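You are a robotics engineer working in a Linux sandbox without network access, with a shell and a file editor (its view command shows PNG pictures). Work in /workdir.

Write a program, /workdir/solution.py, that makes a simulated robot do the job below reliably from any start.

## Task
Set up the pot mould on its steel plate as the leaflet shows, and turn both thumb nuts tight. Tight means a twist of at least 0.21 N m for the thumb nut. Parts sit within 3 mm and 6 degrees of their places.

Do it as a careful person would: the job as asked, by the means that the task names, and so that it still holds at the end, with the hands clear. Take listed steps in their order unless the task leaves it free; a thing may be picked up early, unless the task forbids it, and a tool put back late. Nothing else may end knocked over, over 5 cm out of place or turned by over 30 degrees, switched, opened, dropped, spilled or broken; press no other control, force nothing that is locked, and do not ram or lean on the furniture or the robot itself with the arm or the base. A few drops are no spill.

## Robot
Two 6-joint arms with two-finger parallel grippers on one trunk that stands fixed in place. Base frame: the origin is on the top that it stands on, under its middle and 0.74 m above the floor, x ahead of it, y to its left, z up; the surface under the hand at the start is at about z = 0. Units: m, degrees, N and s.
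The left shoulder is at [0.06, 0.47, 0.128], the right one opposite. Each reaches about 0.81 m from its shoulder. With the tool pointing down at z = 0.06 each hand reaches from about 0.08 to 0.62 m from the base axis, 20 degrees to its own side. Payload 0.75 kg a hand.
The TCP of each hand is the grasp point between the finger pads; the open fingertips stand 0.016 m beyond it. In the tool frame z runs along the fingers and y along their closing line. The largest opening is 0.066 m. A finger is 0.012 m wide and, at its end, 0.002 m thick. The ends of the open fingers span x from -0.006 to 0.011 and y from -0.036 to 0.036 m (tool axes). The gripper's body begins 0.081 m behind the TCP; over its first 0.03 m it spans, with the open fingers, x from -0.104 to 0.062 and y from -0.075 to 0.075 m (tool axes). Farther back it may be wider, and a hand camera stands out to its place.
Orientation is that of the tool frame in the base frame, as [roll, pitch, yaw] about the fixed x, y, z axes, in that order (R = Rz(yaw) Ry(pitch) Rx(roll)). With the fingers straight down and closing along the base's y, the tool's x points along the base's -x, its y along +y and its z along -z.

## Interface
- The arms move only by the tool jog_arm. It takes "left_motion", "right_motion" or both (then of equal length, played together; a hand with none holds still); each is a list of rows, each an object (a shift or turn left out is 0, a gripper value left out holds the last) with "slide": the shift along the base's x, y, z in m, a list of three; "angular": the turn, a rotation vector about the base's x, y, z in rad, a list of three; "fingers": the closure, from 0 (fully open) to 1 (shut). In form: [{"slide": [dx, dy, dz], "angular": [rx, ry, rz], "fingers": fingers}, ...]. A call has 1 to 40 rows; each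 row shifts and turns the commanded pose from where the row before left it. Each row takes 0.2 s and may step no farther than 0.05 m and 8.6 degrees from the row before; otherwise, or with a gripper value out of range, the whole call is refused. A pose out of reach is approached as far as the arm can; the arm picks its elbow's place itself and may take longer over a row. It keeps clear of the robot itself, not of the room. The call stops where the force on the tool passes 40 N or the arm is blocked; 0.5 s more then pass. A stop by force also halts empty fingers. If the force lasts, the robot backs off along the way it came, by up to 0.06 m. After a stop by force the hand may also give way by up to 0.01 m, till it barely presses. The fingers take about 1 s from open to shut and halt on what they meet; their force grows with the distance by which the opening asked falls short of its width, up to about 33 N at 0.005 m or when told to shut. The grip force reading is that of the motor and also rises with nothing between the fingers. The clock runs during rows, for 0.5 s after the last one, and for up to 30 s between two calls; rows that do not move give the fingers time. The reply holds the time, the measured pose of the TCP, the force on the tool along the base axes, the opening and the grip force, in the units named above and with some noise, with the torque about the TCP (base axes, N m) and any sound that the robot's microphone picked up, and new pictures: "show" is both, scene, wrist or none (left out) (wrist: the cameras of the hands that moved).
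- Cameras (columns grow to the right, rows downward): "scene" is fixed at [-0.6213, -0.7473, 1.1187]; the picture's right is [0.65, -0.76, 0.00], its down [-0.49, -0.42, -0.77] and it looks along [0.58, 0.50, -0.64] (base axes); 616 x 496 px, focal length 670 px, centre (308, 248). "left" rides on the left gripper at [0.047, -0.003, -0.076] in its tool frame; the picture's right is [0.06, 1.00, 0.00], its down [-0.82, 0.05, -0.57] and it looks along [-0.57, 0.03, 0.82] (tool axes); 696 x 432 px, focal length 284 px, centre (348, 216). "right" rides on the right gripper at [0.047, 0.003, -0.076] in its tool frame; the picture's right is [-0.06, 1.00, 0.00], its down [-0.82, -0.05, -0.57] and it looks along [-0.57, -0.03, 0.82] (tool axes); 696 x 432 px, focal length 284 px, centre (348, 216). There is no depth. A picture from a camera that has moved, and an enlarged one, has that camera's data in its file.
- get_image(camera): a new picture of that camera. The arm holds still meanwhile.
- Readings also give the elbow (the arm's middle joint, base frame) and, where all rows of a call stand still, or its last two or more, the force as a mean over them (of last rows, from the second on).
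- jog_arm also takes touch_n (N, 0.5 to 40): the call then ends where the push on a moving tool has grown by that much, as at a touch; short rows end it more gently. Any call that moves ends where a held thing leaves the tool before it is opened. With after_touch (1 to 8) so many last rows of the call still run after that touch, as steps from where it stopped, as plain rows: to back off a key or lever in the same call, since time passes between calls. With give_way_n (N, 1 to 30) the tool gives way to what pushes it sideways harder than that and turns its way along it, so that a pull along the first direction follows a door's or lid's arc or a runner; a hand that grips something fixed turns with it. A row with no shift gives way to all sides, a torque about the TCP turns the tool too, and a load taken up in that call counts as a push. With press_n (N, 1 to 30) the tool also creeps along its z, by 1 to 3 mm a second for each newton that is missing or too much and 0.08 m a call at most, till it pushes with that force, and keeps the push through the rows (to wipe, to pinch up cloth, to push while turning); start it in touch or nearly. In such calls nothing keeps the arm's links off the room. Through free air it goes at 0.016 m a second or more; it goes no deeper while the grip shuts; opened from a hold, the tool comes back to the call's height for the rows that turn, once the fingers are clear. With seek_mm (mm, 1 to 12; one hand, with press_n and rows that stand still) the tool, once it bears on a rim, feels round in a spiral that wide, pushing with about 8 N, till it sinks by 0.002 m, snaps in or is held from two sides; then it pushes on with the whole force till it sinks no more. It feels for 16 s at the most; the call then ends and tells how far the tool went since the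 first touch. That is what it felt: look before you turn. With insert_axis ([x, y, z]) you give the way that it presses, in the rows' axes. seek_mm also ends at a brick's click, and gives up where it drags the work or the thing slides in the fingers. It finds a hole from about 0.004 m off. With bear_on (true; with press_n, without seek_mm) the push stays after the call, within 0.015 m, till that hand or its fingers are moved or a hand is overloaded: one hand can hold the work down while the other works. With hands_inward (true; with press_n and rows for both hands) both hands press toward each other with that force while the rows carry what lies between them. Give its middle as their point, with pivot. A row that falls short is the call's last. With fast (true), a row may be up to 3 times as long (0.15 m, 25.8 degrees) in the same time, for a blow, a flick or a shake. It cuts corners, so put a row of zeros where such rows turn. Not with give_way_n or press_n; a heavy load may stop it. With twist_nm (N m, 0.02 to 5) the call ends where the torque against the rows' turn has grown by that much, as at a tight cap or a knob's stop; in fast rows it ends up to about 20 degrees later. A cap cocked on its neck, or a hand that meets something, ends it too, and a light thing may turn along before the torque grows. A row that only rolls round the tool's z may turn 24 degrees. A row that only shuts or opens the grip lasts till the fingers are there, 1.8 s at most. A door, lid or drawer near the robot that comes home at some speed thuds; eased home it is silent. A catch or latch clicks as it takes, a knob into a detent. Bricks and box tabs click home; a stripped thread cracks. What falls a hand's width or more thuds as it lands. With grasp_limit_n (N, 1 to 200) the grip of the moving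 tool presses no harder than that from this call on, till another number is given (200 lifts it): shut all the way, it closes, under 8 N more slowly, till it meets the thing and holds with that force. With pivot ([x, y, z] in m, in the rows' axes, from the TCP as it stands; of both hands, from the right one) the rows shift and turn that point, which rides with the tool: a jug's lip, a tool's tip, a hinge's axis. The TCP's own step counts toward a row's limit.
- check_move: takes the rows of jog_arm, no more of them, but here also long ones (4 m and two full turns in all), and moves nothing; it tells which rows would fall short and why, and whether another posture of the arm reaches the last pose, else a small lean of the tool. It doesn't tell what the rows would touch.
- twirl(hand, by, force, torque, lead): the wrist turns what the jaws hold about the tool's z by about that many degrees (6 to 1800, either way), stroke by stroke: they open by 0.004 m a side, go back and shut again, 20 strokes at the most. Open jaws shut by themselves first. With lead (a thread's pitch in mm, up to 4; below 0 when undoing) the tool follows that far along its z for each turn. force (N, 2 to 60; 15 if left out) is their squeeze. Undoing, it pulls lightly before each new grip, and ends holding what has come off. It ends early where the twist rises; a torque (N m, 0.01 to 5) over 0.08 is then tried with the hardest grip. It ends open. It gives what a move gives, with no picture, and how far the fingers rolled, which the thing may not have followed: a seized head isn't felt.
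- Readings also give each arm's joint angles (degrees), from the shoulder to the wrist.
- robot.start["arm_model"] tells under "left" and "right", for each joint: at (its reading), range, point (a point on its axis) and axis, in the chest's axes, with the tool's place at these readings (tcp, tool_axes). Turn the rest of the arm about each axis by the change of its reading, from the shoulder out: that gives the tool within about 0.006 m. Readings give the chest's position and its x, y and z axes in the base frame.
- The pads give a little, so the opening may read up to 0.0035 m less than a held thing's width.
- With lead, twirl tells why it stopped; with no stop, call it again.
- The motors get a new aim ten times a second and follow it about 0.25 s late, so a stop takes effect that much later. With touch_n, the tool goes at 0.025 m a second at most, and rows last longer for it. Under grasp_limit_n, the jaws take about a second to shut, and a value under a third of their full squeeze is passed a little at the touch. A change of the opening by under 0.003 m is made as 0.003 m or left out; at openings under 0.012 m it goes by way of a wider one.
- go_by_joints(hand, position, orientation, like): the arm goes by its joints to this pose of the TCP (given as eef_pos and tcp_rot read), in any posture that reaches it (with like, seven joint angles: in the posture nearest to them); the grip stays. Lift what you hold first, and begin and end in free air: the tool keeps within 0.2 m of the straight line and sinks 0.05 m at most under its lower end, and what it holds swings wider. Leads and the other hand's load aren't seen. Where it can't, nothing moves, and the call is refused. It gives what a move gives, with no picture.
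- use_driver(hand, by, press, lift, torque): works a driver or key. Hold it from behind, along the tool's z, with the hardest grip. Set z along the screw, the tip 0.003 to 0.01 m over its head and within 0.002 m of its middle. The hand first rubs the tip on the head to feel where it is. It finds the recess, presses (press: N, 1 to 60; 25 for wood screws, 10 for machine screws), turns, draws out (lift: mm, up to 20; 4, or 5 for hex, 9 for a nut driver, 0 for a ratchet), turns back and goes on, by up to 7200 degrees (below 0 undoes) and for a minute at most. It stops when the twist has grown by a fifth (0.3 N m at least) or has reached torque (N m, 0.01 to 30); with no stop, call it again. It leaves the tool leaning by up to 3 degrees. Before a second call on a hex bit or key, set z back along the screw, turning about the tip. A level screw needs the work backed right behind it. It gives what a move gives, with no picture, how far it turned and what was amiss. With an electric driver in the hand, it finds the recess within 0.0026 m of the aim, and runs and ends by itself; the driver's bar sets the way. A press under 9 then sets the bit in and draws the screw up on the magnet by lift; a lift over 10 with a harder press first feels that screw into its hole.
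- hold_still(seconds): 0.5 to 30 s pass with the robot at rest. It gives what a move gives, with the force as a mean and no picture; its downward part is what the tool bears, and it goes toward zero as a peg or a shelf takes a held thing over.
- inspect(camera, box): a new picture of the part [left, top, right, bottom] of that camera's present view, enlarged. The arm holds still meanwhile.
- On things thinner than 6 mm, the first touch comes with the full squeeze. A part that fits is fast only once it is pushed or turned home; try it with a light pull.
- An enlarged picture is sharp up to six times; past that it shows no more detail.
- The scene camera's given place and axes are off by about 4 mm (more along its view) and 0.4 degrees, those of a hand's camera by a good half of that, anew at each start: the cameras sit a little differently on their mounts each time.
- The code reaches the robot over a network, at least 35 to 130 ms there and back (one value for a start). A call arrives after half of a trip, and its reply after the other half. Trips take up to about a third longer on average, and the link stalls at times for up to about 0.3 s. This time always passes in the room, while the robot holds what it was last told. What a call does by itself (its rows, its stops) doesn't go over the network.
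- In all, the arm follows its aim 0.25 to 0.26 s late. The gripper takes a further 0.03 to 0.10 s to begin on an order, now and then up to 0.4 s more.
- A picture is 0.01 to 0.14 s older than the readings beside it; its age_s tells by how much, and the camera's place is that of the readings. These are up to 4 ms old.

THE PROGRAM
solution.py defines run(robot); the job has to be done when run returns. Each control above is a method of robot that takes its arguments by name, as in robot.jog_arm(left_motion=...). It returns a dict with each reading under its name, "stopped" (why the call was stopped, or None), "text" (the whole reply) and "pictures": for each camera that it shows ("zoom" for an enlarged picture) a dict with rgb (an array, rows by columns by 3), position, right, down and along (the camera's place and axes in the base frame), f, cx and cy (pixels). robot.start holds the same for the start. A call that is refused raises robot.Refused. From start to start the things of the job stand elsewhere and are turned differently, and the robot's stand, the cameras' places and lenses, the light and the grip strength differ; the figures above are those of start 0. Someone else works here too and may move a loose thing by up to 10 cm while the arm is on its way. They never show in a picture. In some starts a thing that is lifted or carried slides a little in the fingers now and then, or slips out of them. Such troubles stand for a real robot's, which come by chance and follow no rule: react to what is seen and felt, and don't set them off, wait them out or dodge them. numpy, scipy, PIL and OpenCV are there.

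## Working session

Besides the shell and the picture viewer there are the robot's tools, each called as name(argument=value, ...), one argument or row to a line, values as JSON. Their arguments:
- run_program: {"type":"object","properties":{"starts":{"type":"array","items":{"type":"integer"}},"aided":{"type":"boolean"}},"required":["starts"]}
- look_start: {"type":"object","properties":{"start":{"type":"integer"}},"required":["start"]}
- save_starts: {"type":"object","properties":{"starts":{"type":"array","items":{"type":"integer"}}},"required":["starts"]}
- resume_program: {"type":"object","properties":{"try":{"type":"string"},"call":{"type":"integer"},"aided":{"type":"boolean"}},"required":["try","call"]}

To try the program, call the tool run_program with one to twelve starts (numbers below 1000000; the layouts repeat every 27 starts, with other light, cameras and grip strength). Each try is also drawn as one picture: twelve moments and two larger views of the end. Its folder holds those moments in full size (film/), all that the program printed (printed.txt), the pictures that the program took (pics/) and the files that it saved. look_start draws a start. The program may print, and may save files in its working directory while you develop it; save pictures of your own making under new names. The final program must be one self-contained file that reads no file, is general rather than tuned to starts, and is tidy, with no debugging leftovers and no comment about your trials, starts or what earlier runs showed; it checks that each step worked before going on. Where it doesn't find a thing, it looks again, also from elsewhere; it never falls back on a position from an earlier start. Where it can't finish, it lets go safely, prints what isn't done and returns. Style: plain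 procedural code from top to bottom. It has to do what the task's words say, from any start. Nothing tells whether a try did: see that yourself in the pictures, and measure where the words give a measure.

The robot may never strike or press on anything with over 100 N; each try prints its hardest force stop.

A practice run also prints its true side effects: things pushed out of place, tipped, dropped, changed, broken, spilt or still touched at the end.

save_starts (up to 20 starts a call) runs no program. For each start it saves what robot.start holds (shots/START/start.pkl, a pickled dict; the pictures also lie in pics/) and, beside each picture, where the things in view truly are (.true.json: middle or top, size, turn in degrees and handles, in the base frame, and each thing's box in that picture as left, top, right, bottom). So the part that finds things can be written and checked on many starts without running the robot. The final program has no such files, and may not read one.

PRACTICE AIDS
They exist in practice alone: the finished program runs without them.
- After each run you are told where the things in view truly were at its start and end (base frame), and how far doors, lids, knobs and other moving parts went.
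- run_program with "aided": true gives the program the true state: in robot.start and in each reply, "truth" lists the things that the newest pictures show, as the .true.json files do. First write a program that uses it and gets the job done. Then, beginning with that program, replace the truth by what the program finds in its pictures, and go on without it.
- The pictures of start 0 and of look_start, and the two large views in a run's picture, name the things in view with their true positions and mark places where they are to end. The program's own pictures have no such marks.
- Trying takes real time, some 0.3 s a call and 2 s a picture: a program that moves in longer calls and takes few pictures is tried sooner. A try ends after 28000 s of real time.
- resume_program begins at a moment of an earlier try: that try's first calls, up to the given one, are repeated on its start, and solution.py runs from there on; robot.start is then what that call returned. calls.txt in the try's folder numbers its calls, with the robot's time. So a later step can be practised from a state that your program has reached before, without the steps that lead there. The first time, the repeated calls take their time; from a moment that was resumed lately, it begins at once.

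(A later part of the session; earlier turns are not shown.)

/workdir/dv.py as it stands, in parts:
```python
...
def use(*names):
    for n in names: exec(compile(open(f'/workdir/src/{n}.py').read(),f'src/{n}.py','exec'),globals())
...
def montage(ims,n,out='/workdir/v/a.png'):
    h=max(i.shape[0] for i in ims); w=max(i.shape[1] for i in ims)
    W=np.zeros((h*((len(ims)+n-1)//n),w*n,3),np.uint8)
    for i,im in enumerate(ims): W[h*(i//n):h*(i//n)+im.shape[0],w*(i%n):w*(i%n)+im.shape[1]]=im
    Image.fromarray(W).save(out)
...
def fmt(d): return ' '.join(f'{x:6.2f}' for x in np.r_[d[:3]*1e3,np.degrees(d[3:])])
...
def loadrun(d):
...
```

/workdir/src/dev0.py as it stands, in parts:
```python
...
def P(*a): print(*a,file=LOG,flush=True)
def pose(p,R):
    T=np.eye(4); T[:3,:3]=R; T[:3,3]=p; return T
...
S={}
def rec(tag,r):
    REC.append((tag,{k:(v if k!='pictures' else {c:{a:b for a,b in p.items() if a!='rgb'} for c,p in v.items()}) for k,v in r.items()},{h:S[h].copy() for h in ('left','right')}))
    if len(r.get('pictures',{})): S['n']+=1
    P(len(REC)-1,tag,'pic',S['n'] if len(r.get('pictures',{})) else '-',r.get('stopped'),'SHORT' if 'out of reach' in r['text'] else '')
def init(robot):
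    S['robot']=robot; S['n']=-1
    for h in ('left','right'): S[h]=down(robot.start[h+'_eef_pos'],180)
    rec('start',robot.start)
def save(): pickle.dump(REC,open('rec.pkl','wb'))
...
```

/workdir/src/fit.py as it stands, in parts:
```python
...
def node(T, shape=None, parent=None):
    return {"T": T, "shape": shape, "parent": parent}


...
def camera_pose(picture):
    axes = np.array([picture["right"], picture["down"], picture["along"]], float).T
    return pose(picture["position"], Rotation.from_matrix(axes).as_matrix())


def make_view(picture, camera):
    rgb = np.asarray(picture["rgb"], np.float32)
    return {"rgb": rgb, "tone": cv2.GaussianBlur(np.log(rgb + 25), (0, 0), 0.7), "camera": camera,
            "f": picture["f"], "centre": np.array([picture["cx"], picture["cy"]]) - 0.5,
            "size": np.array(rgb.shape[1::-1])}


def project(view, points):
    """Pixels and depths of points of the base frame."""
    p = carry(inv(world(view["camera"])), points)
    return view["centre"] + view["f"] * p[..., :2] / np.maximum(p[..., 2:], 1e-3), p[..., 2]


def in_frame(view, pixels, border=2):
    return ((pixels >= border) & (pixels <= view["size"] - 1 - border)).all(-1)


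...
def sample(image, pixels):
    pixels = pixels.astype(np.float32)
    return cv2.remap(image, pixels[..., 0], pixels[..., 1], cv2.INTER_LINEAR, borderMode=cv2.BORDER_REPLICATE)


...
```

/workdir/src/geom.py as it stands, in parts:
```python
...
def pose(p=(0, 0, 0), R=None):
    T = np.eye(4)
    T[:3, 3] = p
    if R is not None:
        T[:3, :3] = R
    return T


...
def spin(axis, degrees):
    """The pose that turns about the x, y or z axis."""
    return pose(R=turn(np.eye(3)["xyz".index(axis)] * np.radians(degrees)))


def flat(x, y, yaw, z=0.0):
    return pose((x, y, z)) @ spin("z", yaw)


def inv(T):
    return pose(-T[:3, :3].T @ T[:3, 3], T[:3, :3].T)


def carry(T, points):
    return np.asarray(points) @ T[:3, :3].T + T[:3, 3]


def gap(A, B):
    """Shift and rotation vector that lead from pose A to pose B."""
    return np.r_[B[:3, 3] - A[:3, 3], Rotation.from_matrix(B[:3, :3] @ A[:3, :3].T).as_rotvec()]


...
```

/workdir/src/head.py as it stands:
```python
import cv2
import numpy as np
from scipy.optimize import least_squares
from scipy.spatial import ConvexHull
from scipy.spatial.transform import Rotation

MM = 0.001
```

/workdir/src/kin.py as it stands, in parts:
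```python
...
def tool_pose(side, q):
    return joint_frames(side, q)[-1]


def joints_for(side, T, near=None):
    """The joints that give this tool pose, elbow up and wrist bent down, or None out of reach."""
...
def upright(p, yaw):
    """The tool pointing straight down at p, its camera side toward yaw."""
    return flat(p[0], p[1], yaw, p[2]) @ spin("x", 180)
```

View /workdir/shots/0/pics/000_left.png

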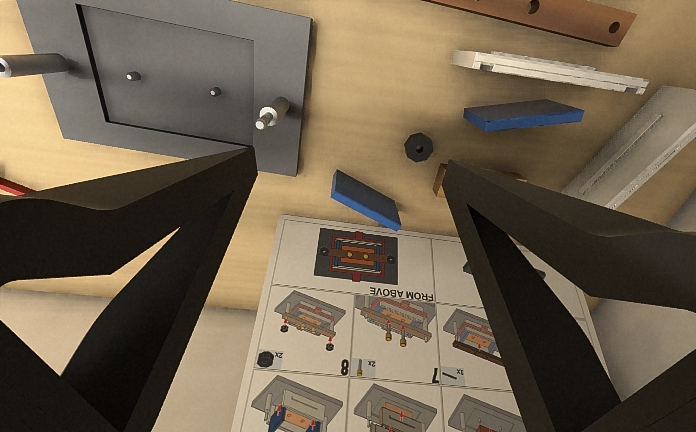

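```bash
cd /workdir; cat > src/e5.py <<'E'
def run(robot):
    init(robot)
    rng=np.random.default_rng(1)
    for h in('left','right'):
        p=np.array(robot.start[h+'_eef_pos'])*[1,2,1]
        r=robot.go_by_joints(hand=h,position=list(p),orientation=[180,0,180]); S[h]=upright(p,180); rec('gbj',r); P(r['text'])
    def jgo(h,qs,tag,still=0,mm=.035):
        rows=[]
        for q1 in qs:
            q0=joints_for(h,S[h]); n=1
            while True:
                Ts=[tool_pose(h,q0+(q1-q0)*k/n) for k in range(n+1)]; d=np.array([gap(a,b) for a,b in zip(Ts,Ts[1:])])
                if np.linalg.norm(d[:,:3],axis=1).max()<mm and np.linalg.norm(d[:,3:],axis=1).max()<0.14: break
                n+=1
            rows+=[{'slide':list(x[:3]),'angular':list(x[3:])} for x in d]; S[h]=Ts[-1]
        r=robot.jog_arm(**{h+'_motion':rows+[{}]*still}); rec(tag,r)
    jgo('left',[joints_for('left',upright([0.3,0.42,0.3],180))],'park')
    h='right'; half=np.radians([.1,.73,.35,.03,.05,.1])
    for k,(p,tilt) in enumerate((([0.34,-0.03,0.14],0),([0.3,-0.25,0.15],0),([0.36,0.06,0.14],30))):
        T=upright(p,180)@spin('z',0); T=pose(p)@spin('x',tilt)@inv(pose(p))@T
        q=joints_for(h,T); jgo(h,[q],'go',3)
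        dn=joints_for(h,pose((0,0,-.01))@T)-q; s=np.where(dn>-1e-5,1,-1); P(k,np.degrees(q).round(1),np.degrees(dn).round(2))
        for i in range(10):
            g=q+np.radians(rng.uniform(-.3,.3,6))
            jgo(h,[g-s*(np.radians(.8)+half)]*3+[g+s*half],f'back{k}',1)
        for i in range(10):
            g=q+np.radians(rng.uniform(-.3,.3,6))
            jgo(h,[g-dn-s*(np.radians(.6)+half)]*3+[g-dn+s*half]*2+[g+s*half],f'drop{k}',1,.004)
        for i in range(1,13):
            jgo(h,[joints_for(h,pose((0,0,-.002*i))@tool_pose(h,g))+s*half],f'step{k}',0)
        jgo(h,[q],'up',0)
    save()
E
cat src/head.py src/dev0.py src/geom.py src/kin.py src/e5.py | sed 's/^def pose(p,R):/def pose_(p,R):/' > solution.py
```

```text
(no output)
```

run_program(
  starts=[10],
  aided=true,
)

```text
start 10: the program ran to its end; ended at 250 s after 105 calls; force stops 0; side effects: none; picture: runs/010_start10/film.png
truly, at the start (base frame, m): mould plate middle [0.343, -0.048, 0.051], turned -78.0 degrees; mould core middle [0.125, -0.183, 0.023], turned -1.0 degrees; long wall middle [0.217, 0.275, 0.031], turned -92.0 degrees; end wall middle [0.297, 0.309, 0.031], turned -96.0 degrees; long wall middle [0.124, 0.139, 0.031], turned -4.0 degrees; end wall middle [0.447, 0.16, 0.031], turned -88.0 degrees; collar middle [0.414, -0.339, 0.006], turned 104.0 degrees; clamp bar middle [0.208, -0.05, 0.007], turned -90.0 degrees; drain pin middle [0.355, 0.441, 0.03], turned 163.0 degrees; drain pin middle [0.115, 0.259, 0.03], turned 125.0 degrees; thumb nut middle [0.321, 0.192, 0.009], turned 69.0 degrees; thumb nut middle [0.515, 0.005, 0.009], turned 82.0 degrees; pin holder middle [0.418, 0.305, 0.011], turned -90.0 degrees; leaflet middle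 [0.594, 0.25, 0.133], turned -90.0 degrees
truly, at the end (base frame, m): mould plate middle [0.343, -0.048, 0.051], turned -78.0 degrees; mould core middle [0.125, -0.183, 0.023], turned -1.0 degrees; long wall middle [0.217, 0.275, 0.031], turned -92.0 degrees; end wall middle [0.297, 0.309, 0.031], turned -96.0 degrees; long wall middle [0.124, 0.139, 0.031], turned -4.0 degrees; end wall middle [0.447, 0.16, 0.031], turned -88.0 degrees; collar middle [0.414, -0.339, 0.006], turned 104.0 degrees; clamp bar middle [0.208, -0.05, 0.007], turned -90.0 degrees; drain pin middle [0.355, 0.441, 0.03], turned 163.0 degrees; drain pin middle [0.115, 0.259, 0.03], turned 125.0 degrees; thumb nut middle [0.321, 0.192, 0.009], turned 69.0 degrees; thumb nut middle [0.515, 0.005, 0.009], turned 82.0 degrees; pin holder middle [0.418, 0.305, 0.011], turned -90.0 degrees; leaflet middle [0.594, 0.25, 0.133], turned -90.0 degrees
```

```bash
cd /workdir; grep -v "pic -" runs/010_start10/log.txt | grep -E "^[0-9] \[|eef|rot|joints" | head -20; cat > t8.py <<'E'
import dv; dv.use('kin')
from dv import *
np.set_printoptions(precision=2,suppress=True,linewidth=200)
def read(r,h): return pose(r[h+'_eef_pos'],Rotation.from_euler('xyz',r[h+'_tcp_rot'],degrees=True).as_matrix())
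R=pickle.load(open('runs/010_start10/rec.pkl','rb'))
h='right'
D={}
for t,r,c in R[4:]:
    D.setdefault(t,[]).append((np.degrees(joints_for(h,c[h]))-np.array(r[h+'_joint angles'])[[0,1,3,4,5,6]],gap(c[h],read(r,h))))
for t,v in D.items():
    a=np.array([x[0] for x in v]); g=np.array([x[1] for x in v])
    print(t,a.mean(0),a.std(0),'|',fmt(g.mean(0)),'|',fmt(g.std(0)))
    if t[:4]=='step': print((g[:,:3]*1e3).T)
E
python3 t8.py
```

```text
left_eef_pos: [0.3092, 0.3518, 0.2463]
left_tcp_rot: [179.3, -1.4, 180.0]
right_eef_pos: [0.339, -0.1035, 0.2508]
right_tcp_rot: [-179.4, -0.5, -180.0]
left_eef_pos: [0.3088, 0.3525, 0.2457]
left_tcp_rot: [179.3, -1.5, -180.0]
right_eef_pos: [0.3412, -0.203, 0.2385]
right_tcp_rot: [-178.7, -1.5, 179.8]
0 [57.5 35.1 54.8  0.  90.2 57.5] [ 0.    0.04  1.85  0.   -1.88  0.  ]
1 [ 42.5  -4.4 110.2   0.   74.2  42.5] [ 0.    0.55  1.37  0.   -1.92  0.  ]
2 [55.1 36.1 58.1 18.9 61.8 49.7] [ 0.    0.23  1.52  0.32 -1.65 -0.65]
go [-0.19 -1.   -0.3   0.11 -0.4  -0.2 ] [0.36 0.39 0.46 0.23 0.31 0.35] |  -1.77  -1.43  -9.60  -1.37   0.93   0.04 |   1.55   2.22   0.92   0.17   0.34   0.09
back0 [ 0.16 -0.52 -0.13  0.14  0.09  0.15] [0.12 0.27 0.37 0.1  0.18 0.16] |   1.18  -1.30  -5.04  -0.55   0.14  -0.03 |   0.78   1.07   1.39   0.14   0.09   0.11
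drop0 [ 0.05 -0.5   0.03  0.11 -0.15  0.01] [0.03 0.19 0.32 0.1  0.28 0.11] |   0.33  -1.09  -4.12  -0.59   0.21  -0.10 |   0.46   0.40   0.99   0.14   0.15   0.09
step0 [ 0.05 -0.78  0.82 -0.11 -0.81 -0.1 ] [0.   0.03 0.11 0.03 0.07 0.  ] |  -0.20  -0.07  -2.45  -0.61   0.43  -0.13 |   0.16   0.25   0.57   0.06   0.05   0.00
[[-0.28 -0.06 -0.04 -0.02 -0.1  -0.08 -0.16 -0.14 -0.52 -0.41 -0.39 -0.17]
 [-0.41 -0.07 -0.04  0.09  0.12  0.35 -0.32  0.02 -0.55 -0.22 -0.09  0.24]
 [-3.75 -2.75 -2.35 -2.05 -2.55 -1.86 -2.86 -2.16 -3.16 -2.16 -1.66 -2.06]]
up [-0.09 -1.73 -0.7  -0.02  0.17  0.2 ] [0.07 0.16 0.11 0.11 0.12 0.3 ] |  -2.07  -1.50 -17.77  -1.74   1.26   0.22 |   1.13   0.80   3.46   0.21   0.31   0.16
back1 [ 0.03 -0.03  0.18  0.1  -0.34  0.1 ] [0.16 0.12 0.17 0.12 0.18 0.2 ] |  -0.06  -0.84   0.79  -0.21   0.02   0.07 |   0.87   0.66   0.89   0.08   0.14   0.14
drop1 [-0.04 -0.16  0.32  0.11 -0.44  0.04] [0.09 0.08 0.11 0.13 0.16 0.16] |   0.09  -0.36   0.75  -0.26   0.09   0.04 |   0.31   0.47   0.46   0.09   0.13   0.12
step1 [-0.02 -0.17  0.32  0.14 -0.38  0.11] [0.   0.05 0.12 0.   0.11 0.01] |   0.39  -0.52   0.65  -0.29  -0.00   0.13 |   0.22   0.31   0.53   0.06   0.04   0.00
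[[ 0.19  0.41  0.34  0.37  0.6   0.02  0.25  0.58  0.7   0.43  0.76  0.08]
 [-0.87 -0.65 -0.82 -0.5  -0.37 -1.14 -0.42 -0.39 -0.17 -0.24 -0.02 -0.69]
 [-0.33  0.27  0.07  0.36  0.56  0.95  1.05  0.95  1.24  1.14  1.43  0.13]]
back2 [ 0.1  -0.59 -0.11  0.17 -0.03 -0.05] [0.11 0.14 0.41 0.12 0.3  0.27] |   1.05  -1.60  -6.60  -0.71   0.28  -0.18 |   0.78   0.75   2.34   0.17   0.08   0.11
drop2 [ 0.03 -0.65  0.33  0.43 -0.5  -0.15] [0.06 0.14 0.39 0.12 0.31 0.19] |   0.77  -1.49  -5.26  -0.88   0.14  -0.02 |   0.67   0.32   1.40   0.07   0.10   0.14
step2 [ 0.01 -0.43 -0.09  0.28 -0.13  0.15] [0.   0.11 0.18 0.04 0.15 0.07] |  -0.24  -1.23  -5.13  -0.67   0.05   0.16 |   0.17   0.31   1.71   0.10   0.09   0.08
[[-0.34 -0.22 -0.1  -0.28  0.04 -0.44 -0.42  0.   -0.48 -0.06 -0.34 -0.22]
 [-1.96 -1.53 -1.1  -1.17 -0.84 -1.51 -1.28 -0.95 -1.32 -1.09 -1.16 -0.83]
 [-9.32 -7.42 -5.72 -5.52 -4.02 -5.12 -5.52 -3.83 -3.43 -3.93 -4.63 -3.13]]
```

```bash
cd /workdir
python3 - <<'E'
import pickle,glob,re,collections
seen=collections.Counter()
for f in glob.glob('runs/*/rec.pkl'):
    for t,r,c in pickle.load(open(f,'rb')):
        for l in r['text'].split('\n'):
            if not re.match(r'(time_s|left_|right_|chest)',l): seen[re.sub(r'-?[\d.]+','#',l)[:400]]+=1
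        if r.get('stopped'): seen['STOP '+r['stopped'][:300]]+=1
for k,v in seen.items(): print(v,k)
import json
for s in range(27):
    T=json.load(open(f'shots/{s}/pics/000_scene.true.json'))['things']; st=pickle.load(open(f'shots/{s}/start.pkl','rb'))
    print(s,len(T),st['left_eef_pos'],st['right_eef_pos'],[ (t['centre'][:2],t['yaw']) for t in T if t['name'] in('leaflet','mould plate')], round(st['pictures']['scene']['f']),[round(x,2) for x in st['pictures']['scene']['position']])
E
```

```text
427 right joints allow a turn about the tool's z of: [#, #]
121 left joints allow a turn about the tool's z of: [#, #]
7 the left upper arm leant on something, up to # N
80 hardest press of base, trunk or arm so far: # N
40 stops so far: #, the hardest at # N
1 stopped in row # (left hand): the force on the tool passed its limit at # N (the readings are from after the stop); the commanded pose is now the measured one
1 STOP stopped in row 4 (left hand): the force on the tool passed its limit at 40 N (the readings are from after the stop); the commanded pose is now the measured one
2 stopped in row # (left hand): the arm was blocked (upper arm on something outside); the commanded pose is now the measured one
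1 STOP stopped in row 7 (left hand): the arm was blocked (upper arm on something outside); the commanded pose is now the measured one
24 taken
80 # times; it has an f, cx and cy of its own
82 stops so far: #
1 stopped in row # (left hand): the arm was blocked; the commanded pose is now the measured one
1 STOP stopped in row 14 (left hand): the arm was blocked; the commanded pose is now the measured one
1 STOP stopped in row 17 (left hand): the arm was blocked (upper arm on something outside); the commanded pose is now the measured one
0 14 [0.3305, 0.1294, 0.2515] [0.3357, -0.1135, 0.2513] [([0.348, -0.043], -93.0), ([0.597, 0.268], -91.0)] 670 [np.float64(-0.62), np.float64(-0.75), np.float64(1.12)]
1 14 [0.3023, 0.185, 0.2536] [0.3415, -0.0953, 0.2521] [([0.39, -0.051], 94.0), ([0.594, 0.25], -90.0)] 668 [np.float64(-0.11), np.float64(0.06), np.float64(1.14)]
2 14 [0.3014, 0.1867, 0.2541] [0.3422, -0.092, 0.2521] [([0.301, -0.048], -12.0), ([0.467, 0.372], -94.0)] 560 [np.float64(-0.15), np.float64(0.25), np.float64(1.16)]
3 14 [0.302, 0.1855, 0.2524] [0.3466, -0.0745, 0.2508] [([0.275, 0.006], -86.0), ([0.547, 0.297], -89.0)] 528 [np.float64(-0.02), np.float64(-0.25), np.float64(1.07)]
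4 14 [0.2987, 0.1911, 0.2995] [0.3432, -0.0876, 0.2507] [([0.288, 0.0], -90.0), ([0.547, 0.303], -89.0)] 539 [np.float64(0.01), np.float64(0.12), np.float64(1.12)]
5 14 [0.3335, 0.1206, 0.2521] [0.3303, -0.1279, 0.2527] [([0.366, -0.086], -79.0), ([0.594, 0.25], -90.0)] 540 [np.float64(-0.05), np.float64(0.09), np.float64(1.17)]
6 14 [0.3306, 0.1276, 0.2521] [0.343, -0.0894, 0.2511] [([0.327, -0.029], -92.0), ([0.591, 0.244], -91.0)] 587 [np.float64(-0.03), np.float64(0.14), np.float64(1.08)]
7 14 [0.3262, 0.1388, 0.2521] [0.3158, -0.1606, 0.2525] [([0.326, -0.064], -83.0), ([0.597, 0.236], -90.0)] 681 [np.float64(-0.11), np.float64(-0.04), np.float64(1.47)]
8 14 [0.2815, 0.071, 0.2952] [0.3448, -0.237, 0.2531] [([0.331, -0.088], -83.0), ([0.594, 0.25], -90.0)] 681 [np.float64(-0.14), np.float64(0.11), np.float64(1.44)]
9 14 [0.2846, 0.2115, 0.3032] [0.3366, -0.11, 0.2509] [([0.297, 0.0], -90.0), ([0.51, 0.311], -92.0)] 681 [np.float64(-0.21), np.float64(0.02), np.float64(1.48)]
10 14 [0.3068, 0.177, 0.2525] [0.339, -0.1034, 0.2508] [([0.343, -0.048], -78.0), ([0.594, 0.25], -90.0)] 633 [np.float64(-0.01), np.float64(-0.06), np.float64(1.21)]
11 14 [0.3191, 0.1542, 0.2521] [0.3221, -0.1472, 0.2526] [([0.277, 0.006], -92.0), ([0.541, 0.234], -90.0)] 615 [np.float64(-0.12), np.float64(-0.04), np.float64(1.09)]
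12 14 [0.2771, 0.0862, 0.2735] [0.3193, -0.154, 0.2533] [([0.396, -0.082], 1.0), ([0.476, 0.308], -91.0)] 681 [np.float64(-0.57), np.float64(-0.77), np.float64(0.97)]
13 14 [0.3077, 0.1764, 0.2519] [0.3246, -0.1417, 0.2519] [([0.329, -0.051], -92.0), ([0.546, 0.307], -90.0)] 681 [np.float64(-0.4), np.float64(-0.96), np.float64(0.82)]
14 14 [0.3054, 0.1804, 0.3019] [0.3339, -0.1186, 0.2531] [([0.411, -0.045], -85.0), ([0.64, 0.336], -91.0)] 496 [np.float64(-0.2), np.float64(-0.68), np.float64(0.74)]
15 14 [0.2987, 0.1913, 0.2903] [0.3381, -0.1055, 0.2514] [([0.355, -0.059], -75.0), ([0.597, 0.209], -91.0)] 524 [np.float64(-0.02), np.float64(-0.15), np.float64(1.16)]
16 14 [0.3481, 0.2324, 0.2529] [0.3448, -0.0835, 0.2514] [([0.182, -0.065], -93.0), ([0.365, 0.309], -94.0)] 667 [np.float64(-0.28), np.float64(0.04), np.float64(1.16)]
17 14 [0.3121, 0.1685, 0.2535] [0.3397, -0.1022, 0.2524] [([0.243, -0.007], 86.0), ([0.54, 0.276], -92.0)] 638 [np.float64(-0.15), np.float64(-0.69), np.float64(0.82)]
18 14 [0.3219, 0.149, 0.252] [0.3346, -0.1163, 0.2519] [([0.338, -0.05], -90.0), ([0.598, 0.247], -89.0)] 681 [np.float64(-0.15), np.float64(0.02), np.float64(1.43)]
19 14 [0.3054, 0.18, 0.2528] [0.3346, -0.116, 0.2512] [([0.392, -0.015], -98.0), ([0.619, 0.37], -94.0)] 498 [np.float64(-0.06), np.float64(-0.04), np.float64(1.17)]
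20 14 [0.3128, 0.1666, 0.2536] [0.3378, -0.1068, 0.2525] [([0.478, -0.096], 3.0), ([0.595, 0.25], -92.0)] 234 [np.float64(-0.08), np.float64(0.0), np.float64(0.66)]
21 14 [0.2645, 0.1194, 0.2951] [0.3311, -0.1249, 0.2514] [([0.338, -0.05], -90.0), ([0.602, 0.242], -90.0)] 587 [np.float64(-0.01), np.float64(-0.19), np.float64(1.15)]
22 14 [0.2915, 0.2016, 0.2952] [0.2876, -0.0395, 0.2505] [([0.28, -0.019], -87.0), ([0.544, 0.3], -90.0)] 681 [np.float64(-0.63), np.float64(-1.37), np.float64(0.64)]
23 14 [0.2984, 0.1906, 0.2534] [0.2875, -0.0371, 0.251] [([0.306, -0.01], -112.0), ([0.544, 0.3], -90.0)] 681 [np.float64(-0.55), np.float64(-1.02), np.float64(0.69)]
24 14 [0.3194, 0.1545, 0.252] [0.3311, -0.1271, 0.2519] [([0.388, -0.024], -90.0), ([0.651, 0.274], -90.0)] 666 [np.float64(0.04), np.float64(0.0), np.float64(1.18)]
25 14 [0.2898, 0.204, 0.3179] [0.3436, -0.0854, 0.2513] [([0.288, 0.0], -90.0), ([0.544, 0.3], -90.0)] 592 [np.float64(-0.2), np.float64(-0.57), np.float64(0.88)]
26 14 [0.3203, 0.1521, 0.2529] [0.3256, -0.1391, 0.2813] [([0.324, -0.057], -90.0), ([0.585, 0.314], -90.0)] 480 [np.float64(-0.06), np.float64(0.29), np.float64(1.15)]
```

```bash
cd /workdir; cat > t9.py <<'E'
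import dv; dv.use('shapes','kin')
from dv import *
ims=[]
for s in (13,14,7,24):
    st=pickle.load(open(f'shots/{s}/start.pkl','rb')); p=st['pictures']['scene']; v=make_view(p,node(camera_pose(p)))
    L=[t for t in json.load(open(f'shots/{s}/pics/000_scene.true.json'))['things'] if t['name']=='leaflet'][0]
    T=flat(L['centre'][0],L['centre'][1],L['yaw']); im=cv2.resize(p['rgb'],None,fx=2,fy=2,interpolation=cv2.INTER_CUBIC)
    P=np.array([(-210,-96.5,3),(210,-96.5,3),(210,43,265),(-210,43,265)])*MM
    u=project(v,carry(T,P))[0]*2+.5; cv2.polylines(im,[u.round().astype(np.int32)],True,(0,255,0),1)
    c=u.mean(0).astype(int); x0=int(np.clip(c[0]-300,0,im.shape[1]-600)); y0=int(np.clip(c[1]-250,0,im.shape[0]-500)); ims.append(im[y0:y0+500,x0:x0+600])
montage(ims,2)
E
rm -f v/a.png; python3 t9.py
```

```text
(no output)
```

View /workdir/v/a.png

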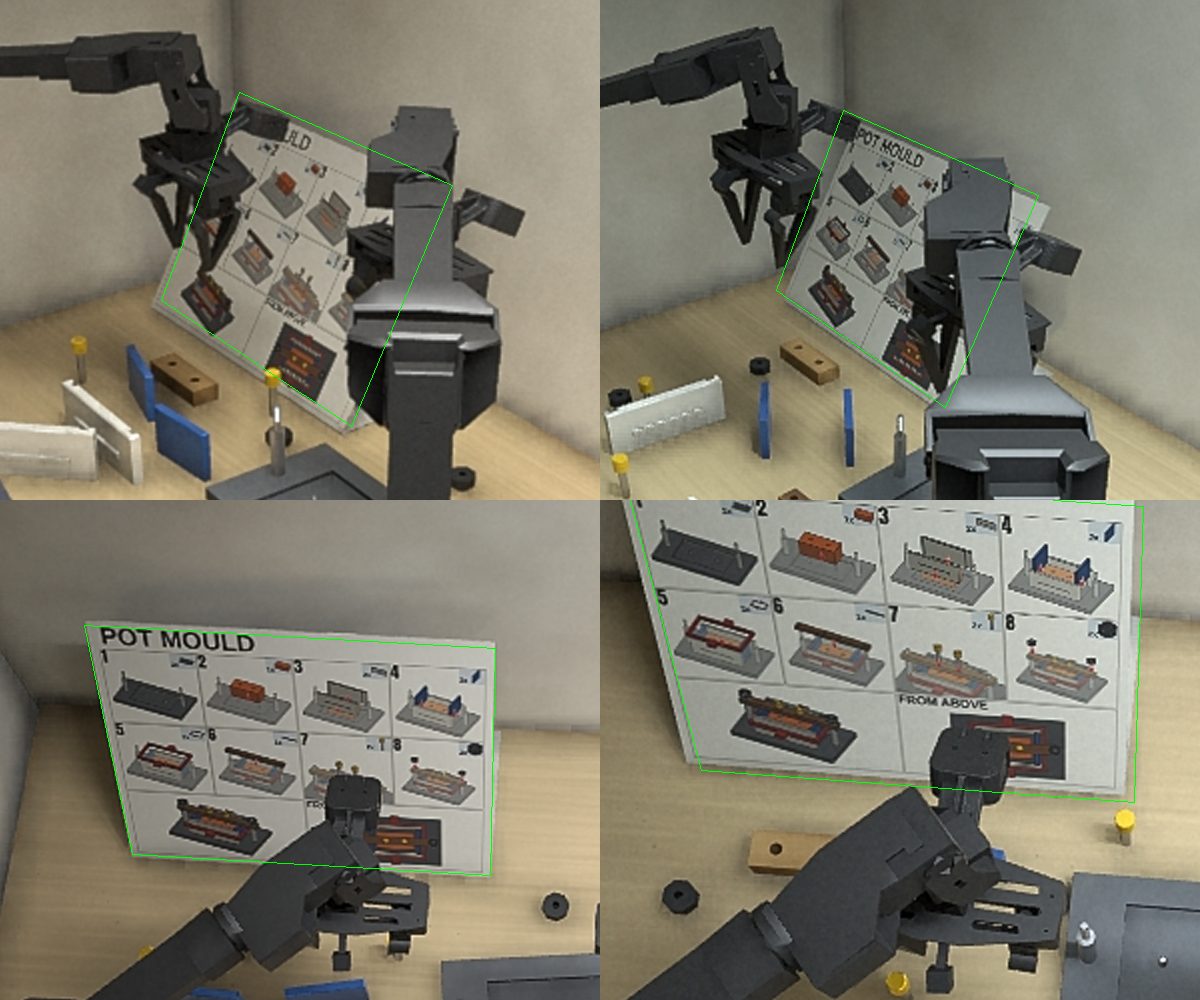

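```bash
cd /workdir; cat > t9.py <<'E'
import dv; dv.use('shapes','kin')
from dv import *
# refine the board's outline with hand pictures whose pose is known from the parts
O=pickle.load(open('hands.pkl','rb'))
ims=[]
for s in (10,24,14):
    R=loadrun(f'runs/008_start{s}'); h='left'
    L=[t for t in R[0][1]['truth'] if t['name']=='leaflet'][0]; T=flat(L['centre'][0],L['centre'][1],L['yaw'])
    r0=R[0][1]; M0=inv(pose(r0[h+'_eef_pos'],Rotation.from_euler('xyz',r0[h+'_tcp_rot'],degrees=True).as_matrix()))@camera_pose(r0['pictures'][h])
    recs=[r for tag,r,c in R if tag==h]; best=[]
    a=np.radians(28); u,w=np.meshgrid(np.arange(-230,230,.8),np.arange(320,-20,-.8))
    Pn=np.stack([u,-96.5+w*np.sin(a),3+w*np.cos(a)],-1)*MM
    for r,row in zip(recs,O[s,h]):
        v=make_view(r['pictures'][h],node(row['T']@M0)); px,d=project(v,carry(T,Pn)); im=sample(v['rgb'],px)*(in_frame(v,px)&(d>0))[...,None]
        best.append(((im.mean(2)>90).sum(),im.astype(np.uint8)))
    best.sort(key=lambda x:-x[0]); ims+=[best[0][1]]
st=pickle.load(open(f'shots/7/start.pkl','rb')); p=st['pictures']['scene']; v=make_view(p,node(camera_pose(p)))
px,d=project(v,carry(flat(.597,.236,-90),Pn)); ims.append(sample(v['rgb'],px).astype(np.uint8))
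for im in ims:
    for x in range(-200,201,100): cv2.line(im,(int((x+230)/.8),0),(int((x+230)/.8),12),(0,255,0))
    for y in range(0,301,50): cv2.line(im,(0,int((320-y)/.8)),(12,int((320-y)/.8)),(0,255,0))
montage(ims,2)
E
rm -f v/a.png; python3 t9.py
```

```text
(no output)
```

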